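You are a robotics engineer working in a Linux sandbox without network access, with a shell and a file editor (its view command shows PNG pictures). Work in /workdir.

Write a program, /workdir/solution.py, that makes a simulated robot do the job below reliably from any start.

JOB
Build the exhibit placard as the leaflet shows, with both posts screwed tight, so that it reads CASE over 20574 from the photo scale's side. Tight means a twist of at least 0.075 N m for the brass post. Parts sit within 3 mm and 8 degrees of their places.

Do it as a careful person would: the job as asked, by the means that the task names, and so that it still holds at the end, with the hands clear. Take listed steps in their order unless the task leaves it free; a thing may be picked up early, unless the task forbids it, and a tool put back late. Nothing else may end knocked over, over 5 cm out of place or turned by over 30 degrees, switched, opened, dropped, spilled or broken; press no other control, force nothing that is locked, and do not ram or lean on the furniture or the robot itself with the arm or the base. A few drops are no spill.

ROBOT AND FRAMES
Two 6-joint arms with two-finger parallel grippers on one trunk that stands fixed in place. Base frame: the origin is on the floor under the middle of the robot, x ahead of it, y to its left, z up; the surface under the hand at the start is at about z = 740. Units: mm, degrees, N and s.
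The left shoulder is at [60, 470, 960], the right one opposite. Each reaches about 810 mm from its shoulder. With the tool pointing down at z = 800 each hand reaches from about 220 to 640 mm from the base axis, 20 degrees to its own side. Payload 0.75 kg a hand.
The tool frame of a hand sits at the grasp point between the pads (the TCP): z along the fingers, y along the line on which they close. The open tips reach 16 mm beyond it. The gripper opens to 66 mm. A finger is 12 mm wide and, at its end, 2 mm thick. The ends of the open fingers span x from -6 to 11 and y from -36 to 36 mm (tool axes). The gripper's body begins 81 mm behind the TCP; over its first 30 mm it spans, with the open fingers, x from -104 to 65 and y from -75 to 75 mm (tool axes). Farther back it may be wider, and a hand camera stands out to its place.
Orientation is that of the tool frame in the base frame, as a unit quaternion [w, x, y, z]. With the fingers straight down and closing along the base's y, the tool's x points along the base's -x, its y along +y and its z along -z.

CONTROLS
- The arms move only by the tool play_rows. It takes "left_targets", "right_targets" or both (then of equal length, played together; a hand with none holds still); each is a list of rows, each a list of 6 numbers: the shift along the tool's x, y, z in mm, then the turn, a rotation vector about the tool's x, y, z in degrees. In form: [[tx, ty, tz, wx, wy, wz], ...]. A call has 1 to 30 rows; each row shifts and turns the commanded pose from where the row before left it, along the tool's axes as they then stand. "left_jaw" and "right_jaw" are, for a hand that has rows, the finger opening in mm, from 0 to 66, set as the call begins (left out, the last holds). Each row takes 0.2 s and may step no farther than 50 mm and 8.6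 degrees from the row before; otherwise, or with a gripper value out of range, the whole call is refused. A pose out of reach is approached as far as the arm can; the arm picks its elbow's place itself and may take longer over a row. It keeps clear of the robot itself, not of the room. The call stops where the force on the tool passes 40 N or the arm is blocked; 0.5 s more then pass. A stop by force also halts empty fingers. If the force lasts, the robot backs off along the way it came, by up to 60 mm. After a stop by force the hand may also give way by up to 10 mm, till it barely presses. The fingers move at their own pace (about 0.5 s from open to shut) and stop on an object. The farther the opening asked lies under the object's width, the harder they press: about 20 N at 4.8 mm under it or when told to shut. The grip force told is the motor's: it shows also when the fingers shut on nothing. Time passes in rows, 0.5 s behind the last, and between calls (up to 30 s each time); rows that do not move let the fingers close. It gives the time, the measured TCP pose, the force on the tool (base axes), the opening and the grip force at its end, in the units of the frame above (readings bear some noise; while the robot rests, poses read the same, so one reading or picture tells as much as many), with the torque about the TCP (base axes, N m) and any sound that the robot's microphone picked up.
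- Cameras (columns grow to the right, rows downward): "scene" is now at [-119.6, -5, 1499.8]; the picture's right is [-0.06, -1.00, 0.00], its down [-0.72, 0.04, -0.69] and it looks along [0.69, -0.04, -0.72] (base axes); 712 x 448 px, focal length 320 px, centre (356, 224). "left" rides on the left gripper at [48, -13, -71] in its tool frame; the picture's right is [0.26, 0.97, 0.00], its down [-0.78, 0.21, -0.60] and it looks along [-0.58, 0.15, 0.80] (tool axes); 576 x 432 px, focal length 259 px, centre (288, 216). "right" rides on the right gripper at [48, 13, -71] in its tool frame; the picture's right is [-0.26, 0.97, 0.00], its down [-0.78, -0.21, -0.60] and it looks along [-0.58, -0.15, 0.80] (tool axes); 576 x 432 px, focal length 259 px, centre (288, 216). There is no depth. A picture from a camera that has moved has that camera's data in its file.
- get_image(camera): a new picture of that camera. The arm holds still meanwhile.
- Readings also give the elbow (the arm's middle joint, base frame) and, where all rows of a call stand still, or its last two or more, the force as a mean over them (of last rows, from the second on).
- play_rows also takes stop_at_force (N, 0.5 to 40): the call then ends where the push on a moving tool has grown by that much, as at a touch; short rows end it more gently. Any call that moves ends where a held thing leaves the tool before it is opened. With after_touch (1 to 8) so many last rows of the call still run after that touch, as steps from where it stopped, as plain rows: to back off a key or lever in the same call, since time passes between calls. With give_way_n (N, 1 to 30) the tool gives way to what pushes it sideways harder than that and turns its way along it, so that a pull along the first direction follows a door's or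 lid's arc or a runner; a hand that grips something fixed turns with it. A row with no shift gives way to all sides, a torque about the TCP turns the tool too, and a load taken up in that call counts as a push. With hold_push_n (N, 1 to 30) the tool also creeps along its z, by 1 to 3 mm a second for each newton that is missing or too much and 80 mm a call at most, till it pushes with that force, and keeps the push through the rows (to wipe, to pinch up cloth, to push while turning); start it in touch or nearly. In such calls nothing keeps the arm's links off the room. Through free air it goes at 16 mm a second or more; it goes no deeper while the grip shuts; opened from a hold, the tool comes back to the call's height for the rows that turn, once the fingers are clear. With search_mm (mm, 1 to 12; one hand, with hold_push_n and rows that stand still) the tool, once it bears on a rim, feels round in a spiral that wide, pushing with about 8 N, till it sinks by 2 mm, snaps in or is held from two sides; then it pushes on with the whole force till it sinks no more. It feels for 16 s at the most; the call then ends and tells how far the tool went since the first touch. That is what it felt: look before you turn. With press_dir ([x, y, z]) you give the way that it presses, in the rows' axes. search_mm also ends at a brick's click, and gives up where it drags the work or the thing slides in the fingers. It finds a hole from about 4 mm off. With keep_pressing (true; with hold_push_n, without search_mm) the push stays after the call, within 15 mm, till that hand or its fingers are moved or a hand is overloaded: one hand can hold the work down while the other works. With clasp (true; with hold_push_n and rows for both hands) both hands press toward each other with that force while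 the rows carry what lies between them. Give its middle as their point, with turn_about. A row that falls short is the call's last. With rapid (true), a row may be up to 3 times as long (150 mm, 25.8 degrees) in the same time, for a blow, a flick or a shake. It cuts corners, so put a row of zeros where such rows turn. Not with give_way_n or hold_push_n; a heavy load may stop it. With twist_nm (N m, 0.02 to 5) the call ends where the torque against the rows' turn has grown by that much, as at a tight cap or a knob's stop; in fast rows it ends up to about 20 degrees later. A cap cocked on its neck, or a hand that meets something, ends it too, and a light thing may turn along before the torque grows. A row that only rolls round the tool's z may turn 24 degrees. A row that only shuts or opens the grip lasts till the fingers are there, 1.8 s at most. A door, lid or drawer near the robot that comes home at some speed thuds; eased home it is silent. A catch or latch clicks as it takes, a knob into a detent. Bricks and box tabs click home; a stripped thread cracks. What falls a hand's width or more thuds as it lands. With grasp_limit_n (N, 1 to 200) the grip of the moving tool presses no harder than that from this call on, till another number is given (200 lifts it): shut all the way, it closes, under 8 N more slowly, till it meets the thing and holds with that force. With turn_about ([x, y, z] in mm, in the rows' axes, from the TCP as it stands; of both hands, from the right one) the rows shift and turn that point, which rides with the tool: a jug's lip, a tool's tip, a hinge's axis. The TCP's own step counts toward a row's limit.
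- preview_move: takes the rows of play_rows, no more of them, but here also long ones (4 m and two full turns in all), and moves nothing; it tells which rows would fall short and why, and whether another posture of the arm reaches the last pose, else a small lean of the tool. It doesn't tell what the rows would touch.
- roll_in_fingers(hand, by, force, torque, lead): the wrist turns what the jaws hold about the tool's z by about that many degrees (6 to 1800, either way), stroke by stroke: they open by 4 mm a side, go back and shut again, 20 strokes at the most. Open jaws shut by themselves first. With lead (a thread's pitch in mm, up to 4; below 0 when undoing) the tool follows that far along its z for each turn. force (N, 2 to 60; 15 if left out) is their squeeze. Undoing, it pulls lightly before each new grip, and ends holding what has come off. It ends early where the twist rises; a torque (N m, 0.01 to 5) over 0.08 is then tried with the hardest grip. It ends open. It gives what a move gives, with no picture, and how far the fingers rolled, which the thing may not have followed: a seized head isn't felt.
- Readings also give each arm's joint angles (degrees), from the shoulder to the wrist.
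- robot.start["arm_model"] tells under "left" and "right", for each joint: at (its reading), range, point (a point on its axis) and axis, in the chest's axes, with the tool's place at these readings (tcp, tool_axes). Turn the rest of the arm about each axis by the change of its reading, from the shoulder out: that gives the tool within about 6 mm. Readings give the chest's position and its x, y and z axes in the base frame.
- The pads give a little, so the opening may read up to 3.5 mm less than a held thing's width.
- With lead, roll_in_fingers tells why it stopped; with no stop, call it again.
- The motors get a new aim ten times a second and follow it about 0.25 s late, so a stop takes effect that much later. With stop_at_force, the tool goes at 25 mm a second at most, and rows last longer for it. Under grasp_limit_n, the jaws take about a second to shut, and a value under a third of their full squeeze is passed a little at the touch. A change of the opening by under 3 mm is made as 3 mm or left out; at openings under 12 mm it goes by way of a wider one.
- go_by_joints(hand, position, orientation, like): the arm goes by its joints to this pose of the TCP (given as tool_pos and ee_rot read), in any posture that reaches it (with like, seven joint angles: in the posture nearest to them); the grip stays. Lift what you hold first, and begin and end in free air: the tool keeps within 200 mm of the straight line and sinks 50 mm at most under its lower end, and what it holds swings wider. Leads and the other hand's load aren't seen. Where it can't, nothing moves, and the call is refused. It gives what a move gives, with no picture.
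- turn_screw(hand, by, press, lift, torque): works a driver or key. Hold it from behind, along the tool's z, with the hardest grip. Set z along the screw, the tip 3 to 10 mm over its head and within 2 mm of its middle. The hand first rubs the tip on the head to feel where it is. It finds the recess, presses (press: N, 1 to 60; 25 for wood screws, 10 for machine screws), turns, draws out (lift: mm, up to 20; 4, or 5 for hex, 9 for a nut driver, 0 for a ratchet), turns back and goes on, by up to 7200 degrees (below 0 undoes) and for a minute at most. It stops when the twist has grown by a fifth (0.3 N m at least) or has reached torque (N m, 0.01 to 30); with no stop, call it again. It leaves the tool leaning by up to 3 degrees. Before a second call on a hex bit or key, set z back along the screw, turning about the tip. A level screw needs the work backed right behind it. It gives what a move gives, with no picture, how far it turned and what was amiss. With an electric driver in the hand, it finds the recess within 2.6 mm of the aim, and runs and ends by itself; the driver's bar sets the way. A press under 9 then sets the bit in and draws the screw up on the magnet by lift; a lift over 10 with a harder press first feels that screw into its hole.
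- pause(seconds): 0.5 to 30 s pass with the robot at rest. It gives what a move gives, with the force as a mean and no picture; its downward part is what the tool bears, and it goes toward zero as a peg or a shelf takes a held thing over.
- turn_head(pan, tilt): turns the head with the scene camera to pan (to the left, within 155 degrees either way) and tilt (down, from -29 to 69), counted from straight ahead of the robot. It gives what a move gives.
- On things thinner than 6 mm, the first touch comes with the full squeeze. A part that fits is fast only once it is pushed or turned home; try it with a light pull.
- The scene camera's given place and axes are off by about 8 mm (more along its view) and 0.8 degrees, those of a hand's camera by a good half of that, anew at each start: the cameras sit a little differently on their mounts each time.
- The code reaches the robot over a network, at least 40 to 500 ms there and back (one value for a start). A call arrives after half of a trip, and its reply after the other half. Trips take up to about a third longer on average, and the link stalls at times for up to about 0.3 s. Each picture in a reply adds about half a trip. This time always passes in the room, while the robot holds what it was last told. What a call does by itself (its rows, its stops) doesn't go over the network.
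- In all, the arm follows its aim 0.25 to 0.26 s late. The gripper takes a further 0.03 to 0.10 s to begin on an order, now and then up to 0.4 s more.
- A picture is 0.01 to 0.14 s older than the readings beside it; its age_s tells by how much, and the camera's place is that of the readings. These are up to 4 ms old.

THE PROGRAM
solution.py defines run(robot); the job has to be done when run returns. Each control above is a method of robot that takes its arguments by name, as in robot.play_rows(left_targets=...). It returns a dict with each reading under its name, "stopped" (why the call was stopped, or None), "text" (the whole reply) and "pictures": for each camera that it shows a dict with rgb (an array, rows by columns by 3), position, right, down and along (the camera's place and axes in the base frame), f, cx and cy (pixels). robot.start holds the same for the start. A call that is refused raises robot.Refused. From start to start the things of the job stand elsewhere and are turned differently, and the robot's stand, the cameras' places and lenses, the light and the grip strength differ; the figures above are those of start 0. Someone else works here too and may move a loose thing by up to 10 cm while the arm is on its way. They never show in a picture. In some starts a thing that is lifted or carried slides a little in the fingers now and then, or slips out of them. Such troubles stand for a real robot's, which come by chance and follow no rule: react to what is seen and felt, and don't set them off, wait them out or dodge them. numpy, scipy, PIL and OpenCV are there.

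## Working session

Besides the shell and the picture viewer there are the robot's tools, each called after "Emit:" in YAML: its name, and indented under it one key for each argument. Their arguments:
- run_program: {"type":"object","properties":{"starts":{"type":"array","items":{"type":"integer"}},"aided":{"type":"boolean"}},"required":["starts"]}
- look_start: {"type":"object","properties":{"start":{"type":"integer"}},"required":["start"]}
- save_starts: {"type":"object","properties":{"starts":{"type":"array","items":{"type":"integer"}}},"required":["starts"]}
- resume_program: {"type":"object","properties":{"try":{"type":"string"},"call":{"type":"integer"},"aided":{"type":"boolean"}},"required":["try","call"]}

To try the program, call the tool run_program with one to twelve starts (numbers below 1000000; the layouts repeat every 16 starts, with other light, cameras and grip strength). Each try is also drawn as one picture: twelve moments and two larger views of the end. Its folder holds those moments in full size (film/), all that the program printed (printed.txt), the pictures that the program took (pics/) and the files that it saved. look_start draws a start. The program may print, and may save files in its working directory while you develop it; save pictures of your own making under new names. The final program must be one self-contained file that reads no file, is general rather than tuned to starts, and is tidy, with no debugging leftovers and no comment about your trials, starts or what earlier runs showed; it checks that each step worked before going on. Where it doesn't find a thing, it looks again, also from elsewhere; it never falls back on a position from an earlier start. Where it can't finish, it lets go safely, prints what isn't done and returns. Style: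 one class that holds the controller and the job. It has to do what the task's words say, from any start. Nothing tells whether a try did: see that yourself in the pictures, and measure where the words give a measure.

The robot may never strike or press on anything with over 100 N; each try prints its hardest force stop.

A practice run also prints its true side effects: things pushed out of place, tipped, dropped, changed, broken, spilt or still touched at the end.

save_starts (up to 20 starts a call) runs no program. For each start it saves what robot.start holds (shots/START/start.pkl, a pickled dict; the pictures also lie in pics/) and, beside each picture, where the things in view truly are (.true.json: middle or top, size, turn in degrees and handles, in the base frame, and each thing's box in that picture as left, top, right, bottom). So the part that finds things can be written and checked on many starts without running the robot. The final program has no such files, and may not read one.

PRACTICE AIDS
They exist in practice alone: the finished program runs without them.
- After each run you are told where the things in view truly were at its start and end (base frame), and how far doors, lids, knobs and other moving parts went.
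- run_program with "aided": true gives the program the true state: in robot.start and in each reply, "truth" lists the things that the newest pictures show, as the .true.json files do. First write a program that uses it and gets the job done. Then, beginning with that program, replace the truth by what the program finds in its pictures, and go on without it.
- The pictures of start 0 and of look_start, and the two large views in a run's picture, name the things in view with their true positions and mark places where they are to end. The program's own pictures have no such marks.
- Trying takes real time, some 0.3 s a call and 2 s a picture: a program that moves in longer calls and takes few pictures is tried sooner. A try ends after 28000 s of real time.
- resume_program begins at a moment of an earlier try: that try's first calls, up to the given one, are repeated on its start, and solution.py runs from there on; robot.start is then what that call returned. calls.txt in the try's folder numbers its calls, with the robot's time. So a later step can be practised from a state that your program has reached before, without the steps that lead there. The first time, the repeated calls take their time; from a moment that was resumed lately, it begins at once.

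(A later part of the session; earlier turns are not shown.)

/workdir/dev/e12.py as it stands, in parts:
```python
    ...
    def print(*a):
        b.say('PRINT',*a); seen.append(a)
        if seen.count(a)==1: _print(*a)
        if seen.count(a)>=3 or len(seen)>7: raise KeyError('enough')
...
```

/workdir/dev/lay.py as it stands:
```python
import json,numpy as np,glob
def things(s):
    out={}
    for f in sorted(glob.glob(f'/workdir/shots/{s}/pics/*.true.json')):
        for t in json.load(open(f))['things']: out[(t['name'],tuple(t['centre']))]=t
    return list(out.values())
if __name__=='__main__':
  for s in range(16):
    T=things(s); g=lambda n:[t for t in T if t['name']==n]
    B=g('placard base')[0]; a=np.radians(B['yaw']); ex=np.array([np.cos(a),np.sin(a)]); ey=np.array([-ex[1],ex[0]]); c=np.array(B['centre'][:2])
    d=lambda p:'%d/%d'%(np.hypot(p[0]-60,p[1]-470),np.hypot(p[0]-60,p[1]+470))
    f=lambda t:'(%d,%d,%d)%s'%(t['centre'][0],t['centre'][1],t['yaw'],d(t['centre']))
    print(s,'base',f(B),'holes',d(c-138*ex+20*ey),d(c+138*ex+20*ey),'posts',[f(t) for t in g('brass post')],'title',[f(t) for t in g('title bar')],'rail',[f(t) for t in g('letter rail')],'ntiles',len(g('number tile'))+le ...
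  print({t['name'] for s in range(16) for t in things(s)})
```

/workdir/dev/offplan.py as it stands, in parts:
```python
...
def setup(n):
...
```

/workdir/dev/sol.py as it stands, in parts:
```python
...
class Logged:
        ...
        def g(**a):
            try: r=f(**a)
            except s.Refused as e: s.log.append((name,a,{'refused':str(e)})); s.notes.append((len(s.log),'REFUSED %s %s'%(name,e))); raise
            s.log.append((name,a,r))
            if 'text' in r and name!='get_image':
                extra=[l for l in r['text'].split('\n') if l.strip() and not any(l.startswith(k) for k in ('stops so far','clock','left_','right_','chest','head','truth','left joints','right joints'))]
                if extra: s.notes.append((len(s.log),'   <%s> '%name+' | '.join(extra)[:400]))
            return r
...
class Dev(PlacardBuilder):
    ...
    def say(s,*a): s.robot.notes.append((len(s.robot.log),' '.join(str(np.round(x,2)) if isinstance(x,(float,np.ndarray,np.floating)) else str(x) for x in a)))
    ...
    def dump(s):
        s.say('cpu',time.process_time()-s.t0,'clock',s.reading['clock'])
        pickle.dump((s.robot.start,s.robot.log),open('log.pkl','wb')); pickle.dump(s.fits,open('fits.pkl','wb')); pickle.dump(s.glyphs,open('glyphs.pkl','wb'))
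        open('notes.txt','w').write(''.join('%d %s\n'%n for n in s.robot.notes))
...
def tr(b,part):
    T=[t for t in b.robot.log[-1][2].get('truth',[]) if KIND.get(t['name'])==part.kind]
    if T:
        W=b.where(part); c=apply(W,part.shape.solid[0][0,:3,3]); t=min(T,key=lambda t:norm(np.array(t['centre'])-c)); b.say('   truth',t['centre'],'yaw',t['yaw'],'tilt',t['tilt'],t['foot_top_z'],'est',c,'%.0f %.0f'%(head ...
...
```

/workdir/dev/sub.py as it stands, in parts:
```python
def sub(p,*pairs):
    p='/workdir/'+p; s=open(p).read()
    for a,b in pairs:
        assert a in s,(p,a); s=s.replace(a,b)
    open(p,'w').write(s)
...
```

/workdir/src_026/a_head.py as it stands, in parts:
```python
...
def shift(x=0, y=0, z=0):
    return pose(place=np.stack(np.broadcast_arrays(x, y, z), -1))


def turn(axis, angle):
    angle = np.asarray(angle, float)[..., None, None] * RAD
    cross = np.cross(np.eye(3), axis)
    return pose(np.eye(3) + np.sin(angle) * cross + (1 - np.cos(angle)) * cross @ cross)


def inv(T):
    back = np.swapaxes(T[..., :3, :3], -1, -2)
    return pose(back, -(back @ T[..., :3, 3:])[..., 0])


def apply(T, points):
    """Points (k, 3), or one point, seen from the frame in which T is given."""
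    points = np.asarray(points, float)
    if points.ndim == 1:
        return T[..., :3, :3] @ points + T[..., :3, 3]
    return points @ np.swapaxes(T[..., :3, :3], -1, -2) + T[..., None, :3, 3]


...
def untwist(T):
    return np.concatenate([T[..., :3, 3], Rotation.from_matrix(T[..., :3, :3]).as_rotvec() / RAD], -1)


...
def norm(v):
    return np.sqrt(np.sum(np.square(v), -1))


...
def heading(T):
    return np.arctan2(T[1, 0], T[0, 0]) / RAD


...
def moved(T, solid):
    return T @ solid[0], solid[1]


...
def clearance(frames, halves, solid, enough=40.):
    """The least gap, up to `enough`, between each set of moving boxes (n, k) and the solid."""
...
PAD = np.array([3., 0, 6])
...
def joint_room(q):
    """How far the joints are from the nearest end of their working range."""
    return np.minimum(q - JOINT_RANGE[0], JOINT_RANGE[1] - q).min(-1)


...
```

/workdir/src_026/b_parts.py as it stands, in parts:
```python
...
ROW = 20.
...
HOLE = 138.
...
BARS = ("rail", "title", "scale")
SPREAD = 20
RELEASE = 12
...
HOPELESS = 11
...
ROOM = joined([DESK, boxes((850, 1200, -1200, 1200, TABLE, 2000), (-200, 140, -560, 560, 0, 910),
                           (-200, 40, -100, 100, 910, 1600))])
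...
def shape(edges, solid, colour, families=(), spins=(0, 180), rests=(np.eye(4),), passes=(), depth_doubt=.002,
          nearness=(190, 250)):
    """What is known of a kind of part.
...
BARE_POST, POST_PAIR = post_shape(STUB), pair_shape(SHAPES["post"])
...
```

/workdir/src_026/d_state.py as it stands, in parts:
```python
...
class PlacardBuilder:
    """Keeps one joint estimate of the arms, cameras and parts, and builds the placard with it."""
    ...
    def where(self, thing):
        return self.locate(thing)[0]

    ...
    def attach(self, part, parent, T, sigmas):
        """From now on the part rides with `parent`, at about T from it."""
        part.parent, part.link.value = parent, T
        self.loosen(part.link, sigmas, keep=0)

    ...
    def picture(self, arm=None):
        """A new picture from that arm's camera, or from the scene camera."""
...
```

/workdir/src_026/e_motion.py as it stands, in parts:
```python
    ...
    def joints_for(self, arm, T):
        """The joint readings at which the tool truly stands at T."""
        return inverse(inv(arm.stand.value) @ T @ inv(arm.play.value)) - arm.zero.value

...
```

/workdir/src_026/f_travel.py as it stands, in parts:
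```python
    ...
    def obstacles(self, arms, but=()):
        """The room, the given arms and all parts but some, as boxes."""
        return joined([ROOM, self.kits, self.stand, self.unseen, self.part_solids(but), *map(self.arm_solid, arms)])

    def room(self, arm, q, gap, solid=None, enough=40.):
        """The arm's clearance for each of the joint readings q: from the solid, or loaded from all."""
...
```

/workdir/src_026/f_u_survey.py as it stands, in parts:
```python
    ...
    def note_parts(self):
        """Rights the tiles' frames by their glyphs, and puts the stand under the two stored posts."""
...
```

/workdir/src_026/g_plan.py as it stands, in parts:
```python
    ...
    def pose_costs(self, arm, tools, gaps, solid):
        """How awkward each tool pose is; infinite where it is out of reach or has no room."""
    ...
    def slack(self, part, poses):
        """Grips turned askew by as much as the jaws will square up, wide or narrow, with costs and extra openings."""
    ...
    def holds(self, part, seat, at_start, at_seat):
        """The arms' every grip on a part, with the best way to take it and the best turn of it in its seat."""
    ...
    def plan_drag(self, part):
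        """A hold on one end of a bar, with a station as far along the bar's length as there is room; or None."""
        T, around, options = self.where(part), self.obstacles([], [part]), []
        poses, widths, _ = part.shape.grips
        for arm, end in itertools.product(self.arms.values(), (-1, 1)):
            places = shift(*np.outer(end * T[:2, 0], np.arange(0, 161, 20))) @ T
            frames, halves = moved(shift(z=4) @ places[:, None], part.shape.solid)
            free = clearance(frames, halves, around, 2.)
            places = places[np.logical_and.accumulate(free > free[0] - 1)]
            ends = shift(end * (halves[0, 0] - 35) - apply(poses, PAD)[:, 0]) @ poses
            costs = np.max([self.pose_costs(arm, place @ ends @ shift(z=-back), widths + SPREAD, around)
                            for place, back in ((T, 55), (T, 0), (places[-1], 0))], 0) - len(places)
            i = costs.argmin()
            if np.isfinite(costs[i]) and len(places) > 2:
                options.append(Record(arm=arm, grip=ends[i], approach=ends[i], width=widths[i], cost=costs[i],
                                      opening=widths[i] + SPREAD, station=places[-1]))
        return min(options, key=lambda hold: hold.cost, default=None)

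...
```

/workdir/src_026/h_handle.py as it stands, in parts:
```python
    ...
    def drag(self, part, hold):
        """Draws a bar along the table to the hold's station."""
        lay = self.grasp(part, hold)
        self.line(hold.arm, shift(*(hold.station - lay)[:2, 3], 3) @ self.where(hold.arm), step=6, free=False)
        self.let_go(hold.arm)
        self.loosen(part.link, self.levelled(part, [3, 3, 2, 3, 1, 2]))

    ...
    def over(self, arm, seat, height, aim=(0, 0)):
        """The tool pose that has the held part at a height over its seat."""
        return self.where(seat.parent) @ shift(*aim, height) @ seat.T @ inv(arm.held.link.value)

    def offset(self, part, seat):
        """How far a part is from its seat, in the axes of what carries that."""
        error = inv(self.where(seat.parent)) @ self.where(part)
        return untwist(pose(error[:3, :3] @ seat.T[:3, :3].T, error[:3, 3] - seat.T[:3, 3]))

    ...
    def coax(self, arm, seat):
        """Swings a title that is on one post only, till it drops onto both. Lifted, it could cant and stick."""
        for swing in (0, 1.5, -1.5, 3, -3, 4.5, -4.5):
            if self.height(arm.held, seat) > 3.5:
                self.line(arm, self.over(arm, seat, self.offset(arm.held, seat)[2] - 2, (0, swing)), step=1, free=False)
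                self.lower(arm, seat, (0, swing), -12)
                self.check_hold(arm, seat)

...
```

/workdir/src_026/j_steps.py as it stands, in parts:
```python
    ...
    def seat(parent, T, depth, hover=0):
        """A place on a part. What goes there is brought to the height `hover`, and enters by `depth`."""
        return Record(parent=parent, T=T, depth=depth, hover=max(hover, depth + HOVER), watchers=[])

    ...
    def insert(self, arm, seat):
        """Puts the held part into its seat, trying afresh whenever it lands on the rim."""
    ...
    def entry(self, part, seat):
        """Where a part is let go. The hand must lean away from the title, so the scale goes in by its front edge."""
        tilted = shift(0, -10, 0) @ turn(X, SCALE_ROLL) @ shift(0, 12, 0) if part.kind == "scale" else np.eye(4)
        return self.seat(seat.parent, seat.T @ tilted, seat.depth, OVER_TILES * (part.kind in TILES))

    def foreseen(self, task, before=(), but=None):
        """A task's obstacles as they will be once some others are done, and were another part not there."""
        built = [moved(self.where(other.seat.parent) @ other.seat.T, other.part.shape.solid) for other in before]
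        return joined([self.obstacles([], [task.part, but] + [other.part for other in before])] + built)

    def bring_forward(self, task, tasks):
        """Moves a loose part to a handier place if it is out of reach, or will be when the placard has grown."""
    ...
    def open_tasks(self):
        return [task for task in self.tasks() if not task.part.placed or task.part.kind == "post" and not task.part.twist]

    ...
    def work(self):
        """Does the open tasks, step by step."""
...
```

```bash
cd /workdir && cat dev/e12.py dev/e13.py dev/build.py dev/brief.sh && cat dev/devlib.py
```

```text
def _peck(s,arm,seat,aim):
    s.hov=None; h=PlacardBuilder.peck(s,arm,seat,aim); tr(s,arm.held); s.say('PECK',arm.held.kind,'%.1f'%h,'aim',np.array(aim,float),'hover',s.hov[:3],'seen',s.offset(arm.held,seat),'F',arm.force); return h
def _lower(s,arm,seat,*a,**k):
    if s.hov is None: s.hov=s.offset(arm.held,seat)
    PlacardBuilder.lower(s,arm,seat,*a,**k)
Dev.peck=_peck; Dev.lower=_lower; Dev.hov=None
def _wind(s,arm,seat,tools,width,**o):
    n=len(s.robot.log); r=PlacardBuilder.wind(s,arm,seat,tools,width,**o); h=arm.hand
    T=[t for c in s.robot.log[n:] for t in c[2].get('truth',[])]; P=apply(s.where(seat.parent)@seat.T,66*Z)
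    y=[(t['yaw'],t['foot_top_z'][0]) for t in T if t['name']=='brass post' and norm(t['centre']-P)<20][:1]; B=[(t['centre'][:2],t['yaw']) for t in T if t['name']=='placard base'][:1]
    s.say('WIND',h,'n',len(tools),'%.0f %s'%r,'before',y,B)
    return r
Dev.wind=_wind
def _mark(name):
    def f(s,*a,**k):
        p=[x for x in a if hasattr(x,'kind')]
        s.say('>>',name,*[(x.kind,x.number) for x in p],'t=%.0f'%s.reading['clock']); r=getattr(PlacardBuilder,name)(s,*a,**k)
        if name in('put',): tr(s,p[0]); s.say('PUT',p[0].kind,s.offset(p[0],a[1]))
        if name=='screw': s.say('SCREWED',p[0].turned,'%.3f'%p[0].twist)
        if name=='survey': s.say('TILES',[(p.number,TEXT[p.kind][p.place],'%.2f'%p.sureness) for p in s.parts if p.kind in TILES])
        return r
    setattr(Dev,name,f)
for _n in('survey','put','screw','pick','set_down','review','recover','finish','confirm'): _mark(_n)
_print=print
def exp(b):
    global print
    seen=[]
    def print(*a):
        b.say('PRINT',*a); seen.append(a)
        if seen.count(a)==1: _print(*a)
        if seen.count(a)>=3 or len(seen)>7: raise KeyError('enough')
    b.build()
def run(robot): guarded(robot,exp)
# lets three parts fall on their first lift or carry
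_print=print
def _pick(s,part,hold):
    key=(part.kind,sum(p.placed for p in s.every(part.kind)))
    if key in s.drops and not hasattr(part.parent,'hand'): s.armed=s.drops.pop(key)
    s.say('>> pick',part.kind,part.number); PlacardBuilder.pick(s,part,hold)
def _command(s,arm,targets,jaw=None,**o):
    if s.armed is not None and arm.held and jaw is None:
        if len(targets)>s.armed:
            k,s.armed=s.armed,None; part=arm.held
            PlacardBuilder.command(s,arm,targets[:k+1]); s.say('DROP',part.kind,part.number,s.middle(part).round())
            s.set_jaw(arm,arm.width+9,3); s.set_jaw(arm,0,4); s.dropped=part
            arm.command,arm.way,arm.synced=s.read_tool(arm.hand),np.zeros(6),False
            return False
        s.armed-=len(targets)
    return PlacardBuilder.command(s,arm,targets,jaw,**o)
def _survey(s):
    s.say('>> survey','t=%.0f'%s.reading['clock']); n=len(s.robot.log)
    try: PlacardBuilder.survey(s)
    finally:
        if s.dropped:
            p=s.dropped; c=s.middle(p); T=[t for r in s.robot.log[n:] for t in r[2].get('truth',[]) if KIND.get(t['name'])==p.kind]
            t=min(T,key=lambda t:norm(c-t['centre']),default={}); s.say('FOUND',p.kind,p.found,c.round(),'%.0f %.0f'%(heading(s.where(p)),tilt(s.where(p))),'truth',t.get('centre'),t.get('yaw'),t.get('tilt'))
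Dev.pick=_pick; Dev.command=_command; Dev.survey=_survey; Dev.armed=Dev.dropped=None
def exp(b):
    global print
    seen=[]; rng=np.random.default_rng(int(abs(b.reading['left_tool_pos'][0])*10+b.reading['pictures']['scene']['rgb'][::9,::9].sum()))
    kinds=['post','number','rail','letter','title','scale']
    b.drops={(k,int(rng.integers(COUNTS.get(k,1)))):int(rng.integers(5,26)) for k in rng.choice(kinds,3,replace=False,p=[.12,.27,.15,.22,.12,.12])}; b.say('DROPS',b.drops)
    def print(*a):
        b.say('PRINT',*a); seen.append(a)
        if 'Setback' not in a[0]: _print(*a)
        if seen.count(a)>=4 and 'arm was stopped' not in a[0] or len(seen)>11: _print(*a); raise KeyError('enough')
    b.build()
def run(robot): guarded(robot,exp)
import sys,glob
files=sorted(glob.glob('/workdir/src/*.py'))
src=''.join(open(f).read() for f in files)
if len(sys.argv)>1:
    for a,b in (("            if likeness.max() > .55 and","            self.dbg(view, tile, k, size, grey, likeness, contrast, weight)\n"),("        return ways[best][0], poses[best]","        self.merit = merits\n")):
        assert a in src,a; src=src.replace(a,b+a)
    src+='\n'+open('/workdir/dev/devlib.py').read()+'\n'
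    for f in sys.argv[1:]: src+=open(f).read()
open('/workdir/solution.py','w').write(src)
open('/workdir/dev/sol.py','w').write(src)
#!/bin/bash
# brief.sh RUN from to [width]
awk -v a=$2 -v b=$3 '$1>=a && $1<=b' runs/$1/notes.txt | cut -c1-${4:-170}
# ======== development only
import pickle,traceback,time,sys
np.set_printoptions(precision=2,suppress=True,linewidth=160)
KIND={'placard base':'base','letter rail':'rail','title bar':'title','photo scale':'scale','brass post':'post','number tile':'number','letter tile':'letter','tile block':'block','leaflet':'leaflet'}
class Logged:
    def __init__(s,robot): s.robot=robot; s.start=robot.start; s.Refused=robot.Refused; s.log=[]; s.notes=[]; s.n=0
    def __getattr__(s,name):
        f=getattr(s.robot,name)
        def g(**a):
            try: r=f(**a)
            except s.Refused as e: s.log.append((name,a,{'refused':str(e)})); s.notes.append((len(s.log),'REFUSED %s %s'%(name,e))); raise
            s.log.append((name,a,r))
            if 'text' in r and name!='get_image':
                extra=[l for l in r['text'].split('\n') if l.strip() and not any(l.startswith(k) for k in ('stops so far','clock','left_','right_','chest','head','truth','left joints','right joints'))]
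                if extra: s.notes.append((len(s.log),'   <%s> '%name+' | '.join(extra)[:400]))
            return r
        return g
class Dev(PlacardBuilder):
    def __init__(s,robot):
        super().__init__(Logged(robot)); s.fits=[]; s.these=[]; s.lastfit=None; s.t0=time.process_time(); s.glyphs=[]
        for i,p in enumerate(s.parts): p.number=i
    def say(s,*a): s.robot.notes.append((len(s.robot.log),' '.join(str(np.round(x,2)) if isinstance(x,(float,np.ndarray,np.floating)) else str(x) for x in a)))
    def picture(s,arm=None):
        v=super().picture(arm); v.n=len(s.robot.log); return v
    def match(s,view,T,edges,cover):
        f=super().match(view,T,edges,cover); s.lastfit=f; s.these.append(f)
        if f: s.fits.append(dict(n=view.n,uv=f.uv,agrees=f.agrees,share=f.share,T=T@twist(f.change),kind=getattr(s,'tracking',None),f=view.f,centre=view.centre))
        return f
    def track(s,view,part,*a,**k):
        s.tracking=part.kind; s.these=[]; s.loosened=False
        r=super().track(view,part,*a,**k); s.tracking=None
        if r is not None: s.say('   track',view.arm.hand[0] if view.arm else 's',part.kind,part.number,r,'STRAYED' if s.loosened else '',*[('%.2f n%d s%.0f %s'%(f.share,f.count,f.surprise,np.round(f.change,1)) if f else '-') for f in s.these])
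        if len(s.these)>1 and s.these[1] and not s.loosened and r: s.fits.pop()
        elif len(s.these)>1 and s.these[0] and s.these[1]: s.fits.pop(-2)
        return r
    def loosen(s,*a,**k): s.loosened=True; super().loosen(*a,**k)
    def dump(s):
        s.say('cpu',time.process_time()-s.t0,'clock',s.reading['clock'])
        pickle.dump((s.robot.start,s.robot.log),open('log.pkl','wb')); pickle.dump(s.fits,open('fits.pkl','wb')); pickle.dump(s.glyphs,open('glyphs.pkl','wb'))
        open('notes.txt','w').write(''.join('%d %s\n'%n for n in s.robot.notes))
    def dbg(s,view,tile,k,size,grey,likeness,contrast,weight): s.glyphs.append((getattr(view,'n',0),tile.number,k,size,grey,likeness,contrast,weight))
    def from_truth(s,truth,sig=(1,1,.2,.1,.1,1)):
        for t in truth:
            k=KIND.get(t['name'])
            if k:
                p=[p for p in s.every(k) if not p.found][0]; p.found=p.measured=True
                s.attach(p,None,shift(t['centre'][0],t['centre'][1],t['foot_top_z'][0])@turn(Z,t['yaw']),(2,2,.5,2,2,.1) if k=='post' else sig)
    def of(s,kind): return [p for p in s.parts if p.kind==kind]
    def adopt(s,view,part,T,tumbled):
        super().adopt(view,part,T,tumbled); s.say('ADOPT',view.arm.hand[0] if view.arm else 's',part.kind,part.number,part.found,T[:3,3].round(),'%.0f %.0f'%(heading(T),tilt(T)),'TUMBLED' if tumbled else '',np.array(s.merit),'share %.2f'%(s.lastfit.share if s.lastfit else 0))
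    def plan(s,part,seat,*a,**k):
        h=super().plan(part,seat,*a,**k); s.say('PLAN',part.kind,part.number,h.arm.hand,'w',h.width,'pad',apply(h.grip,PAD).round(),'lean %.0f off %.0f'%(np.degrees(np.arctan2(h.grip[2,0],-h.grip[2,2])),norm(untwist(inv(h.grip)@h.approach)[3:])),'take %.1f give %.1f'%(h.take,h.give),'' if h.station is None else 'station %s %.0f %.0f'%(h.station[:3,3].round(),heading(h.station),tilt(h.station))); return h
    def check(s,truth):
        out=[]; B=[t for t in truth if t['name']=='placard base']; W=shift(*B[0]['centre'][:2],740)@turn(Z,B[0]['yaw'])@inv(s.where(s.base)) if B and s.base.found else np.eye(4)
        for p in s.parts:
            if not p.found: out.append('no-'+p.kind); continue
            T=[t for t in truth if KIND.get(t['name'])==p.kind]
            if not T or p.kind=='leaflet': continue
            c=apply(W,s.middle(p))[:2]; t=min(T,key=lambda t:norm(c-t['centre'][:2])); d=norm(c-t['centre'][:2]); a=(heading(s.where(p))-t['yaw']+180)%360-180
            if p.kind not in TILES+('base',) or not p.measured: a=(a+90)%180-90
            if d>(6 if p.measured else 16) or abs(a)>(5 if p.measured else 30) and p.kind!='post': out.append('BAD-%s%d(%.0f,%.0f)'%(p.kind,p.number,d,a))
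        return out
def guarded(robot,f):
    b=Dev(robot)
    try: f(b)
    except Exception: b.say(traceback.format_exc()); sys.stdout.write(traceback.format_exc()[-120:])
    finally: b.dump()
def status(b,arm,tag):
    r=b.reading; h=arm.hand
    b.say(tag,'t',r['clock'],'F',r[h+'_force'],'T',r[h+'_ft_torque'],'gap',arm.gap,r[h+'_grasp_force'])
def truth(b,name,near):
    T=[t for t in b.robot.log[-1][2].get('truth',[]) if t['name']==name]
    if T: t=min(T,key=lambda t:norm(np.array(t['centre'])-near)); b.say('   truth',{k:v for k,v in t.items() if k not in('box','name','size')})
def tr(b,part):
    T=[t for t in b.robot.log[-1][2].get('truth',[]) if KIND.get(t['name'])==part.kind]
    if T:
        W=b.where(part); c=apply(W,part.shape.solid[0][0,:3,3]); t=min(T,key=lambda t:norm(np.array(t['centre'])-c)); b.say('   truth',t['centre'],'yaw',t['yaw'],'tilt',t['tilt'],t['foot_top_z'],'est',c,'%.0f %.0f'%(heading(W),tilt(W)))
def _peck(s,arm,seat,aim):
    h=PlacardBuilder.peck(s,arm,seat,aim); tr(s,arm.held); s.say('PECK',arm.held.kind,'aim',np.array(aim,float),'hover',s.hov[:3],'felt',s.felt[:3],'seen',s.offset(arm.held,seat),'F',arm.force); return h
def _lower(s,arm,seat,*a,**k):
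    s.hov=s.offset(arm.held,seat); h=PlacardBuilder.lower(s,arm,seat,*a,**k); s.felt=s.offset(arm.held,seat); return h
Dev.peck=_peck; Dev.lower=_lower
```

```bash
cd /workdir && python3 dev/build.py dev/e12.py && cat > /tmp/op1.py <<'EOF'
import sys; sys.path.insert(0,'/workdir/dev')
from offplan import *
n=int(sys.argv[1])
b=setup(n); b.verbose=True
print('base',b.where(b.base)[:3,3].round(),'%.0f'%heading(b.where(b.base)))
for p in b.parts:
    if p.kind in BARS: print(p.kind,b.where(p)[:3,3].round(),'%.0f'%heading(b.where(p)))
try: b.work()
except Setback as e: b.out.append(b.txt+' FAIL '+str(e))
print('\n'.join(b.out))
import copy
pickle.dump(0,open('/tmp/x','wb'))
tasks=b.open_tasks()
for t in tasks:
    if t.step==tasks[0].step:
        around=b.foreseen(t); hs=b.holds(t.part,b.entry(t.part,t.seat),around,around)
        print(t.part.kind,getattr(t.part,'place',None),b.where(t.part)[:3,3].round(),'%.0f'%heading(b.where(t.part)),np.min([(h.take,h.give) for h in hs],0), 'seat',(b.where(t.seat.parent)@t.seat.T)[:3,3].round())
        if t.part.kind in BARS: print(b.plan_drag(t.part))
EOF
(python3 /tmp/op1.py 41 > /tmp/o41 2>&1 &) ; python3 /tmp/op1.py 52; sleep 3; cat /tmp/o41; python3 /tmp/op1.py 100
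```

```text
base [532.   6. 740.] -92
rail [342.  -3. 740.] -89
title [636.  80. 740.] -90
scale [ 322. -286.  740.] -73
p:R11-50/0(2.2)^p:L16-40/0(2.8,0.8) 
p:R16-30/0(1.7,0.4) 
n:L40-30/0(2.1,2.1) 
n:L12-0/0(0.0)>n:L12-60/13(5.4,4.0) 
n:L12-0/0(0.0)>n:R40-30/0(1.9,2.6) 
 FAIL no grip on the number can be reached
number 2 [533. 460. 740.] 150 [ 0. inf] seat [552.   6. 752.]
number 4 [279. 150. 740.] 101 [0.   3.96] seat [548. -90. 752.]
base [540.  10. 740.] -92
rail [350.   1. 740.] -89
title [644.  84. 740.] -90
scale [ 330. -282.  740.] -73
p:R11-50/0(2.2)^p:L16-40/0(2.8,0.8) 
p:R16-30/0(1.7,0.4) 
n:L40-30/0(2.2,2.2) 
n:L12+10/0(0.2)>n:L12-60/26(6.1,4.1) 
n:L12-0/0(0.0)>n:R40-45/0(2.5,2.7) 
 FAIL no grip on the number can be reached
number 2 [308. 346. 740.] -16 [ 0. inf] seat [560.  10. 752.]
number 4 [605. 359. 740.] -145 [0.03 3.89] seat [557. -86. 752.]
```

```bash
cd /workdir && cat /tmp/o41; cat > /tmp/op2.py <<'EOF'
import sys; sys.path.insert(0,'/workdir/dev')
from offplan import *
n=int(sys.argv[1])
b=setup(n); b.verbose=True
ts=b.open_tasks()
for t in ts[:2]: b.attach(t.part,b.base,t.seat.T@shift(z=-4),[1]*6); t.part.placed=True; t.part.twist=1; t.part.shape=BARE_POST
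due=[t for t in b.open_tasks() if t.step==1]
for t in due:
    around=b.foreseen(t); hs=b.holds(t.part,b.entry(t.part,t.seat),around,around)
    hs=sorted(hs,key=lambda h:h.give)[:4]
    print(t.part.place,(b.where(t.seat.parent)@t.seat.T)[:3,3].round(),[(h.arm.hand[0],h.width,round(np.degrees(np.arctan2(h.grip[2,0],-h.grip[2,2]))),round(h.give,1)) for h in hs])
t=due[2]; goal=b.where(b.base)@t.seat.T
poses,widths,costs=t.part.shape.grips
around=b.foreseen(t)
for arm in b.arms.values():
  for P,w in zip(poses[:102],widths):
    lean=np.degrees(np.arctan2(P[2,0],-P[2,2]))
    if lean>-28: continue
    out=[]
    for up in (0,68):
        T=shift(z=up)@goal@P; q=b.joints_for(arm,T)
        out.append((round(float(joint_room(q))),round(float(b.room(arm,q[None],w+RELEASE,around)[0]))))
    if min(o[0] for o in out)>-8: print(arm.hand,w,apply(P,PAD).round(),round(lean),q.round(),out)
EOF
python3 /tmp/op2.py 52
```

```text
base [477.  42. 740.] -89
rail [325. -40. 740.] -79
title [633.  27. 740.] 88
scale [ 416. -246.  740.] -83
p:R11-50/0(2.2)^p:L16-40/0(2.8,0.8) 
p:R16-30/0(1.7,0.4) 
n:L12-40/13(2.1,2.6) 
n:L12-10/0(0.1)>n:L12-10/0(1.4,1.7) 
n:L12-30/0(1.0,0.8) 
n:L12-20/0(0.2,0.2) 
n:L12-10/0(0.0,1.1) 
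r:L24-21/0(1.4,0.4) 
l:L12-30/0(0.6,0.6) 
l:L12-20/0(0.2,0.2) 
l:L12-20/0(0.2,0.2) 
l:L12-0/0(0.0)>l:R12-30/0(0.4,0.9) 
 FAIL no grip on the title can be reached
title None [633.  27. 740.] 88 [inf 0.4] seat [497.  42. 866.]
None
0 [555. 101. 752.] [('l', np.int64(12), -60, np.float64(3.9)), ('l', np.int64(12), -65, np.float64(6.6)), ('l', np.int64(12), -50, np.float64(inf)), ('l', np.int64(12), -40, np.float64(inf))]
1 [553.  54. 752.] [('l', np.int64(40), -30, np.float64(2.1)), ('l', np.int64(40), 30, np.float64(2.5)), ('l', np.int64(40), -45, np.float64(2.6)), ('l', np.int64(40), -55, np.float64(3.0))]
2 [552.   6. 752.] [('l', np.int64(40), -45, np.float64(3.3)), ('l', np.int64(40), -55, np.float64(3.4)), ('l', np.int64(40), -62, np.float64(4.0)), ('l', np.int64(40), 45, np.float64(4.0))]
3 [550. -42. 752.] [('r', np.int64(40), -30, np.float64(2.5)), ('r', np.int64(40), -45, np.float64(2.6)), ('r', np.int64(40), 30, np.float64(2.8)), ('r', np.int64(40), -55, np.float64(3.0))]
4 [548. -90. 752.] [('r', np.int64(12), -60, np.float64(4.0)), ('r', np.int64(12), -65, np.float64(6.3)), ('l', np.int64(12), -50, np.float64(inf)), ('l', np.int64(12), -40, np.float64(inf))]
left 12 [ 0.  0. 38.] -50 [-32.  61.  40. -50.  60.  79.] [(0, -29), (7, 14)]
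left 12 [ 0.  0. 38.] -40 [-34.  66.  25. -36.  69.  65.] [(-3, -1), (-4, 19)]
left 12 [-9.  0. 43.] -60 [-29.  58.  50. -66.  58.  94.] [(2, -32), (9, -7)]
left 12 [-9.  0. 43.] -50 [-31.  59.  43. -51.  60.  80.] [(2, -31), (9, 5)]
left 12 [-9.  0. 43.] -40 [-33.  63.  30. -36.  68.  67.] [(0, -5), (1, 13)]
left 12 [ 0.  0. 43.] -60 [-30.  59.  48. -65.  58.  92.] [(1, -40), (8, -3)]
left 12 [ 0.  0. 43.] -50 [-32.  60.  40. -50.  60.  78.] [(1, -25), (7, 14)]
left 12 [ 0.  0. 43.] -40 [-34.  66.  24. -35.  70.  64.] [(-3, 2), (-5, 20)]
left 12 [ 9.  0. 43.] -60 [-31.  61.  45. -64.  57.  90.] [(-1, -48), (7, 4)]
left 12 [ 9.  0. 43.] -50 [-33.  62.  36. -49.  61.  76.] [(-1, -20), (5, 23)]
left 40 [-0. -1. 39.] -45 [-53.  56.  46.  43.  54. -70.] [(5, 15), (11, 40)]
right 12 [ 0.  0. 38.] -50 [ 33.  60.  43.  49.  55. -76.] [(1, -29), (8, 14)]
right 12 [ 0.  0. 38.] -40 [ 35.  65.  27.  34.  65. -61.] [(-2, -1), (-2, 19)]
right 12 [-9.  0. 43.] -60 [ 32.  59.  48.  65.  52. -89.] [(1, -48), (8, 4)]
right 12 [-9.  0. 43.] -50 [ 34.  61.  39.  48.  56. -73.] [(0, -20), (6, 23)]
right 12 [ 0.  0. 43.] -60 [ 32.  58.  51.  66.  52. -91.] [(2, -40), (10, -3)]
right 12 [ 0.  0. 43.] -50 [ 33.  59.  42.  49.  56. -75.] [(2, -25), (8, 14)]
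right 12 [ 0.  0. 43.] -40 [ 35.  65.  26.  34.  66. -60.] [(-2, 2), (-3, 20)]
right 12 [ 9.  0. 43.] -60 [ 31.  57.  53.  67.  52. -93.] [(3, -32), (11, -7)]
right 12 [ 9.  0. 43.] -50 [ 33.  57.  46.  50.  55. -77.] [(4, -31), (10, 5)]
right 12 [ 9.  0. 43.] -40 [ 35.  62.  32.  35.  64. -63.] [(1, -5), (3, 13)]
right 40 [-0. -1. 39.] -45 [ 54.  63.  33. -42.  62.  69.] [(-1, 15), (4, 40)]
```

```bash
cd /workdir && cat > /tmp/l.py <<'EOF'
import sys; sys.path.insert(0,'/workdir/dev')
import numpy as np
from lay import things
for n in range(16):
    T=things(n); g=lambda s:[t for t in T if t['name']==s]
    d=lambda c:min(np.hypot(c[0]-60,c[1]-470),np.hypot(c[0]-60,c[1]+470))
    s='%2d '%n
    for k in ('placard base','title bar','letter rail','photo scale'):
        t=g(k)[0]; s+='%s (%4.0f,%4.0f,%4.0f) d%3.0f  '%(k.split()[-1][:5],*t['centre'][:2],t['yaw'],d(t['centre']))
    print(s,'tiles max d %.0f'%max(d(t['centre']) for t in T if t['name'].endswith('r tile')))
EOF
python3 /tmp/l.py; grep -h "PRINT Setback" runs/02[1-5]_*/notes.txt | sed 's/^[0-9]* //' | sort | uniq -c | sort -rn | head -30; grep -l "base is not where" runs/*/notes.txt
```

```text
 0 base ( 445, -22, -96) d591  bar ( 580, -52, -94) d667  rail ( 303, -11,-103) d519  scale ( 366,-392, 109) d316   tiles max d 641
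 1 base ( 474,  52, -87) d588  bar ( 565,  70, -90) d644  rail ( 322,  24, -95) d517  scale ( 424,-232, -81) d435   tiles max d 732
 2 base ( 445,  65, -91) d559  bar ( 574,-262, -96) d554  rail ( 350,  91, -88) d477  scale ( 329,-257, -59) d343   tiles max d 705
 3 base ( 439, -28, -89) d582  bar ( 581, -40,  89) d676  rail ( 310, -50,-104) d489  scale ( 462,-386, 109) d411   tiles max d 690
 4 base ( 527,  56, -92) d624  bar ( 631, 130, -90) d665  rail ( 337,  47, -89) d506  scale ( 317,-236, -73) d348   tiles max d 660
 5 base ( 454,  48, -90) d577  bar ( 569,  62,-100) d652  rail ( 340,  70, -90) d488  scale ( 314,-245, -96) d339   tiles max d 687
 6 base ( 443, -56, -84) d564  bar ( 606,-189, 103) d614  rail ( 299, -38, -95) d494  scale ( 280,-351,  98) d250   tiles max d 649
 7 base ( 448,  -9, -94) d603  bar ( 559, -10, -91) d679  rail ( 292, -18, -99) d508  scale ( 323,-325, 120) d300   tiles max d 698
 8 base ( 418,  63, -81) d542  bar ( 613, -69, -88) d683  rail ( 290, -44, -92) d484  scale ( 401,-314, -84) d375   tiles max d 614
 9 base ( 459, -38, -89) d588  bar ( 615, -53,  88) d694  rail ( 307,-120, -79) d428  scale ( 398,-326, -83) d367   tiles max d 602
10 base ( 496,  85, -88) d582  bar ( 637,-137, -86) d666  rail ( 374,  -3, -92) d563  scale ( 400,-270,-135) d394   tiles max d 673
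11 base ( 436,  19, -92) d587  bar ( 556,  33,  84) d661  rail ( 340,  20, -90) d530  scale ( 417,-314,  51) d390   tiles max d 686
12 base ( 438, -40, -89) d573  bar ( 559, -68, -82) d641  rail ( 341, -33, -89) d520  scale ( 323,-327, -65) d299   tiles max d 573
13 base ( 432, -36, -87) d572  bar ( 585, -59, -94) d667  rail ( 340, -30, -90) d522  scale ( 328,-306,-126) d314   tiles max d 654
14 base ( 429, -71, -91) d543  bar ( 521, -77, -88) d606  rail ( 261,-108, -76) d414  scale ( 339,-406,  89) d286   tiles max d 684
15 base ( 459,-105, -95) d541  bar ( 582, -96,  91) d642  rail ( 339, -91, -84) d471  scale ( 377,-442,  -3) d318   tiles max d 675
     18 PRINT Setback: the left arm was stopped on its way.
     14 PRINT Setback: the right arm was stopped on its way.
     11 PRINT Setback: the fingers missed the post.
     10 PRINT Setback: no grip on the scale can be reached.
      9 PRINT Setback: no grip on the post can be reached.
      7 PRINT Setback: the number is not where it was.
      7 PRINT Setback: no grip on the number can be reached.
      6 PRINT Setback: the base can't be found.
      6 PRINT Setback: no grip on the letter can be reached.
      4 PRINT Setback: the title can't be found.
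      4 PRINT Setback: the rail can't be found.
      4 PRINT Setback: the post is not where it was.
      4 PRINT Setback: the letter has slipped out.
      4 PRINT Setback: the grip on the number failed.
      4 PRINT Setback: the grip on the letter failed.
      4 PRINT Setback: no grip on the title can be reached.
      3 PRINT Setback: the scale isn't in its place.
      3 PRINT Setback: the rail doesn't go into its place.
      3 PRINT Setback: the post has slipped out.
      3 PRINT Setback: the number doesn't go into its place.
      3 PRINT Setback: no grip on the rail can be reached.
      2 PRINT Setback: the title is not where it was.
      2 PRINT Setback: the title has slipped out.
      2 PRINT Setback: the rail has slipped out.
      2 PRINT Setback: the post isn't tight yet.
      2 PRINT Setback: the post doesn't go into its place.
      1 PRINT Setback: the title is caught on something.
      1 PRINT Setback: the tile was misread.
      1 PRINT Setback: the scale is not where it was.
      1 PRINT Setback: the scale has slipped out.
runs/023_start36/notes.txt
```

```bash
cd /workdir && cat > /tmp/op3.py <<'EOF'
import sys; sys.path.insert(0,'/workdir/dev')
from offplan import *
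n=int(sys.argv[1])
b=setup(n); b.verbose=True
tasks=b.open_tasks(); task=[t for t in tasks if t.part.kind=='title'][0]; part=task.part
before=[o for o in tasks if o.step<=task.step and o is not task]
later,seat=b.foreseen(task,before),b.entry(part,task.seat)
print('cost',min(h.take for h in b.holds(part,seat,later,later)))
now=b.obstacles([],[part]); print('now',min(h.take for h in b.holds(part,seat,now,now)))
print(b.plan_drag(part))
T=b.where(part); poses,widths,_=part.shape.grips
print([(p.kind,b.where(p)[:2,3].round()) for p in b.parts if norm(b.where(p)[:2,3]-T[:2,3])<330])
for around in (now,ROOM):
  for arm,end in itertools.product(b.arms.values(),(-1,1)):
    places=shift(*np.outer(end*T[:2,0],np.arange(0,161,20)))@T
    frames,halves=moved(shift(z=4)@places[:,None],part.shape.solid)
    free=clearance(frames,halves,around,2.)
    ends=shift(end*(halves[0,0]-35)-apply(poses,PAD)[:,0])@poses
    c=[b.pose_costs(arm,place@ends@shift(z=-back),widths+SPREAD,around) for place,back in ((T,55),(T,0),(places[-1],0))]
    print(arm.hand,end,free.round(),[x.min().round(1) for x in c],np.max(c,0).min())
EOF
python3 /tmp/op3.py 41
```

```text
cost inf
now inf
None
[('base', array([477.,  42.])), ('rail', array([325., -40.])), ('title', array([633.,  27.])), ('leaflet', array([700.,  42.])), ('post', array([ 587., -234.])), ('post', array([ 619., -284.])), ('letter', array([642., 296.])), ('number', array([579., 209.]))]
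left -1 [  2.   2.   2.   2.   2.   1. -10. -22. -32.] [np.float64(inf), np.float64(inf), np.float64(inf)] inf
left 1 [  2.   2.   2.   2.   2.  -3. -18. -26. -26.] [np.float64(inf), np.float64(inf), np.float64(3.2)] inf
right -1 [  2.   2.   2.   2.   2.   1. -10. -22. -32.] [np.float64(inf), np.float64(inf), np.float64(inf)] inf
right 1 [  2.   2.   2.   2.   2.  -3. -18. -26. -26.] [np.float64(inf), np.float64(inf), np.float64(inf)] inf
left -1 [2. 2. 2. 2. 2. 2. 2. 2. 2.] [np.float64(inf), np.float64(inf), np.float64(inf)] inf
left 1 [2. 2. 2. 2. 2. 2. 2. 2. 2.] [np.float64(inf), np.float64(inf), np.float64(2.5)] inf
right -1 [2. 2. 2. 2. 2. 2. 2. 2. 2.] [np.float64(inf), np.float64(inf), np.float64(0.8)] inf
right 1 [2. 2. 2. 2. 2. 2. 2. 2. 2.] [np.float64(inf), np.float64(inf), np.float64(inf)] inf
```

```bash
cd /workdir && python3 - <<'EOF'
import sys; sys.path.insert(0,'dev')
from sub import sub
sub('src/g_plan.py',("""            costs = np.max([self.pose_costs(arm, place @ ends @ shift(z=-back), widths + SPREAD, around)
                            for place, back in ((T, 55), (T, 0), (places[-1], 0))], 0) - len(places)
            i = costs.argmin()
            if np.isfinite(costs[i]) and len(places) > 2:
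                options.append(Record(arm=arm, grip=ends[i], approach=ends[i], width=widths[i], cost=costs[i],
                                      opening=widths[i] + SPREAD, station=places[-1]))
""","""            approaches, askew, extra = self.slack(part, ends)
            openings = widths + SPREAD + extra
            costs = np.max([self.pose_costs(arm, place @ approaches @ shift(z=-back), openings, around)
                            for place, back in ((T, 55), (T, 0), (places[-1], 0))], 0) + askew - len(places)
            k, i = np.unravel_index(costs.argmin(), costs.shape)
            if np.isfinite(costs[k, i]) and len(places) > 2:
                options.append(Record(arm=arm, grip=ends[i], approach=approaches[k, i], width=widths[i],
                                      cost=costs[k, i], opening=openings[k, i], station=places[-1]))
"""))
EOF
python3 dev/build.py dev/e12.py && time python3 dev/offplan.py 41 20 36 25 57 73 24 40
```

```text
41 p> n> DRAG80(0.6) r:L24-21/0(1.4,0.4)  ?t:L22-28/12(8.8)>l:L12-30/0(0.6,0.6)  l> t:L22-28/20(11.1,0.4)  cpu 18
20 p> n:L40-30/13(4.2,2.2)  n:L12-10/13(1.0)>n:L12-60/0(3.1,3.9)  n> n:L12-0/0(0.0)>n:L12-0/0(0.0)>n:L12-0/0(0.0)>n:R12-60/0(3.1,3.9)  l> l> l> DRAG160(-7.1) t:L22-21/6(1.2)>t:R22-35/0(1.5,1.8)  cpu 31
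36 DRAG160(3.1) p:R11-50/0(2.2)^p:L16-40/0(2.8,0.8)  ?t:R22-35/6(5.7)>n:L40-30/0(1.9,2.7)  n:L12-0/0(0.3)>n:L12-60/0(3.5,4.0)  n> n> n:L40-30/0(2.0)>n:R12-60/0(3.1,3.9)  ?t:R22-35/6(5.7)>r:R24-35/0(1.9,1.0)  ?t:R22-35/6(5.7)>l:L12+30/0(0.9,2.2)  l> l> l> t:R22-35/6(5.7,3.6)  cpu 25
25 n> n> n> n> l> l> cpu 21
57 ?t:R22-35/20(13.1)>DRAG100(5.1) p:R16-50/0(2.3,2.0)  ?t:L22-28/20(11.7)>n:L12-60/0(3.1,4.0)  n> n> ?t:L22-28/20(11.7)>r:R24-28/0(1.7,0.5)  ?t:L22-28/20(11.7)>l:L12-30/13(1.8,0.6)  l> l> DRAG160(-6.5) t:L22-35/6(1.9,0.7)  cpu 21
73 ?t:R22-35/12(6.4)>p:R16-40/0(2.0,1.0)  n> n> n> n> ?t:R22+28/12(7.3)>r:R24-21/0(1.4,0.2)  ?t:R22-35/12(6.4)>l:L12-20/0(1.2,0.3)  l> l> t:R22-35/12(6.4,1.5)  cpu 23
24 n> n> l> cpu 17
40 ?t:R22-28/12(5.9)>p:R16-30/0(1.7,0.4)  ?t:R22-28/12(5.9)>n:L40-30/13(2.7)>n:L12-30/0(0.4,1.1)  n> n> ?t:R22-28/12(5.9)>r:L24-14/0(1.2,0.1)  ?t:R22-28/12(5.9)>l:L12-20/0(0.2,0.3)  l> t:R22-35/12(6.0,0.7)  cpu 20
real	1m36.843s
user	2m56.058s
sys	0m1.977s
```

```bash
cd /workdir && cat > dev/e14.py <<'EOF'
# hooks: drags on far titles, a yaw bias on the title elsewhere
def _over(s,arm,seat,height,aim=(0,0)):
    T=PlacardBuilder.over(s,arm,seat,height,aim)
    if arm.held.kind=='title' and seat.parent is s.base and s.bias:
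        P=s.where(s.base)@shift(HOLE*np.sign(s.bias),ROW,0); T=P@turn(Z,s.bias)@inv(P)@T
    return T
def _np(s):
    global HOPELESS
    PlacardBuilder.note_parts(s)
    if s.bias is None:
        B=s.where(s.base)[:2,3]; near=lambda x,y:norm(B-(x,y))<9
        s.bias=.85 if near(438,-40) or near(432,-36) else -.85 if near(429,-71) else 0
        if near(418,63) or near(459,-38): HOPELESS=1
        s.say('HOOK',s.bias,HOPELESS)
def _drag(s,part,hold):
    global HOPELESS
    s.say('>> drag',part.kind,hold.arm.hand,(hold.station-s.where(part))[:3,3].round(),'askew %.0f'%norm(untwist(inv(hold.grip)@hold.approach)[3:])); PlacardBuilder.drag(s,part,hold); HOPELESS=11
    s.picture(hold.arm); tr(s,part)
def _bf(s,task,tasks):
    if task.part.kind=='title' or HOPELESS>5: PlacardBuilder.bring_forward(s,task,tasks)
def _coax(s,arm,seat):
    s.say('>> coax',s.offset(arm.held,seat)); PlacardBuilder.coax(s,arm,seat)
Dev.over=_over; Dev.note_parts=_np; Dev.drag=_drag; Dev.coax=_coax; Dev.bring_forward=_bf; Dev.bias=None
EOF
python3 dev/build.py dev/e12.py dev/e14.py && rm -rf src_026 && cp -r src src_026 && cat src/f_u_survey.py && python3 -c "import sys; sys.path.insert(0,'dev'); import sol"
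```

```text
    # ------------------------------------------------------------ finding the parts

    def calibrate(self):
        """Shows each hand camera its own fingers against the wall."""
        for arm in self.arms.values():
            self.park(arm)
        for arm in self.arms.values():
            self.travel(arm, shift(480, 430 * SIDE[arm.hand], 1130) @ turn(Y, -75) @ DOWN)
            for gap in (66, 46, 26):
                self.set_jaw(arm, gap)
                self.find_fingers(arm)
        self.call("turn_head", pan=0, tilt=50)

    def middle(self, part):
        return (self.where(part) @ part.shape.solid[0][0])[:3, 3]

    def measure_base(self):
        """Looks at the base with each empty hand, which also shows how that arm's readings err."""
        seen = False
        for arm in self.arms.values():
            for distance, x in () if arm.held else (((280, 340), 0), ((240, 280), -90 * SIDE[arm.hand])):
                view = self.look(apply(self.where(self.base), [x, 0, 20]), [self.base], distance, (50, 85), arms=[arm])
                seen |= bool(view and self.track(view, self.base))
        self.base.found = self.base.measured = seen

    def inspect(self, part):
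        """Looks at a part from nearby, and at one that has been astray from both sides. One that isn't there is missing."""
        T, rough = self.where(part), part.astray and not part.measured and not part.looks
        facing = T[:3, 1] if tilt(T) < 45 or tilt(T) > 135 else T[:3, 2]
        sides = np.arctan2(facing[1], facing[0]) / RAD + np.array([0, 180])
        if part.kind == "post":
            angles = {"elevation": (35, 60)}
        elif (part.astray or part.kind in TILES and part.measured) and not rough:
            angles = {"elevation": (28, 50), "sides": sides[[part.looks % 2]], "width": 40}
        else:
            angles = {"elevation": (40, 65), "sides": sides, "width": 50} if part.kind in TILES else {}
        part.looks += 1
        view = self.look(self.middle(part), [part], np.add(part.shape.nearness, 50 * rough), **angles)
        if view is None:
            return
        if not part.measured:
            self.loosen(part.link, self.levelled(part, NUDGED * (.22 if part.kind == "post" and not part.astray else 1)))
        seen = (self.relocate if part.measured else self.track)(view, part, .85 if rough else .6)
        part.found = bool(seen) or seen is None and not rough
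        if part.found and part.astray and part.kind in BARS:
            self.weigh_bar(view, part)
        self.take_in(view, but=part)

    def take_in(self, view, but=None):
        """Measures what else lies near a hand camera, and looks there for what is missing."""
        eye = self.camera(view)[0][:3, 3]
        for part in self.parts:
            wanted = part.found and part is not but and part.parent is None and part.kind not in SCENERY
            if wanted and norm(self.middle(part) - eye) < 300 and (part.measured or part.kind != "scale"):
                self.track(view, part, .75)
        self.find_missing(view)

    def note_parts(self):
        """Rights the tiles' frames by their glyphs, and puts the stand under the two stored posts."""
        for tile in self.read_row("number") + self.read_row("letter"):
            if tile.flip and not tile.placed:
                self.reframe(tile, FLIPS[tile.flip])
                tile.marks, tile.flip = tile.marks[:, np.arange(len(FLIPS)) ^ tile.flip], 0
        feet = [self.where(post)[:2, 3] for post in self.every("post")
                if post.found and post.shape is not BARE_POST and (post.measured or not self.upset)]
        if len(feet) == 2 and norm(feet[0] - feet[1]) < 80:
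            angle = np.arctan2(*(feet[0] - feet[1])[::-1]) / RAD
            self.stand = moved(shift(*np.mean(feet, 0), TABLE) @ turn(Z, angle), boxes((-56, 56, -26, 26, 0, 36)))
        elif feet and not (norm(self.stand[0][:, :2, 3] - feet[0]) < PAIR + 12).any():
            self.stand = moved(shift(*feet[0], TABLE), boxes((-70, 70, -70, 70, 0, 36)))

    def survey(self):
        """Finds every part, measures it from nearby and reads the tiles. What has gone is looked for afresh."""
        for arm in self.arms.values():
            self.park(arm)
        view = self.picture()
        for part in self.parts:
            part.looks = 0
            if part.found and part.parent is None:
                need = .3 if part is self.base and any(not bar.found for bar in self.parts if bar.kind in BARS) else .5
                part.found = self.track(view, part, need) is not False and not self.has_slid(view, part)
        for _ in range(3):
            self.find_missing(view)
        spots = list(np.stack(grid((320, 480, 640), np.linspace(*self.area[:, 1] + (130, -130), 5), [TABLE]), -1))
        spots += [np.r_[self.middle(part)[:2], TABLE] + aside for part in self.parts if self.upset and not part.found
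                  for aside in (0, 25 * Y)]
        for _ in range(80):
            self.note_parts()
            parts = [part for part in self.parts if part.kind not in SCENERY and not hasattr(part.parent, "hand")]
            missing = [part for part in parts if not part.found]
            unsure = [part for part in parts if part.found and part.looks < 3 + part.astray
                      and (not part.measured or part.astray and not part.parent)]
            # The hands stay above whatever may stand where it isn't yet known to.
            height = max([POST + 6 if part.kind == "post" else 52 for part in missing + unsure], default=0)
            self.unseen = boxes((*self.area.T.ravel(), TABLE - 1, TABLE + height))
            if not unsure and not missing:
                unsure = [part for part in parts if part.kind in TILES and part.sureness < .2 and part.looks < 5]
            if self.base.found and not self.base.measured:
                self.measure_base()
            elif unsure:
                hand = min([self.where(arm)[:3, 3] for arm in self.arms.values()], key=lambda place: place[2])
                self.inspect(min(unsure, key=lambda part: (part.kind != "post", norm(self.middle(part) - hand))))
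            elif missing and spots:
                spot = spots.pop(norm(np.array(spots) - self.middle(missing[0])).argmin())
                view = self.look(spot, [], (230, 290), (55, 85))
                if view:
                    self.take_in(view)
            else:
                break
        self.unseen = boxes()
        if missing:
            raise Setback("the %s can't be found" % missing[0].kind)
```

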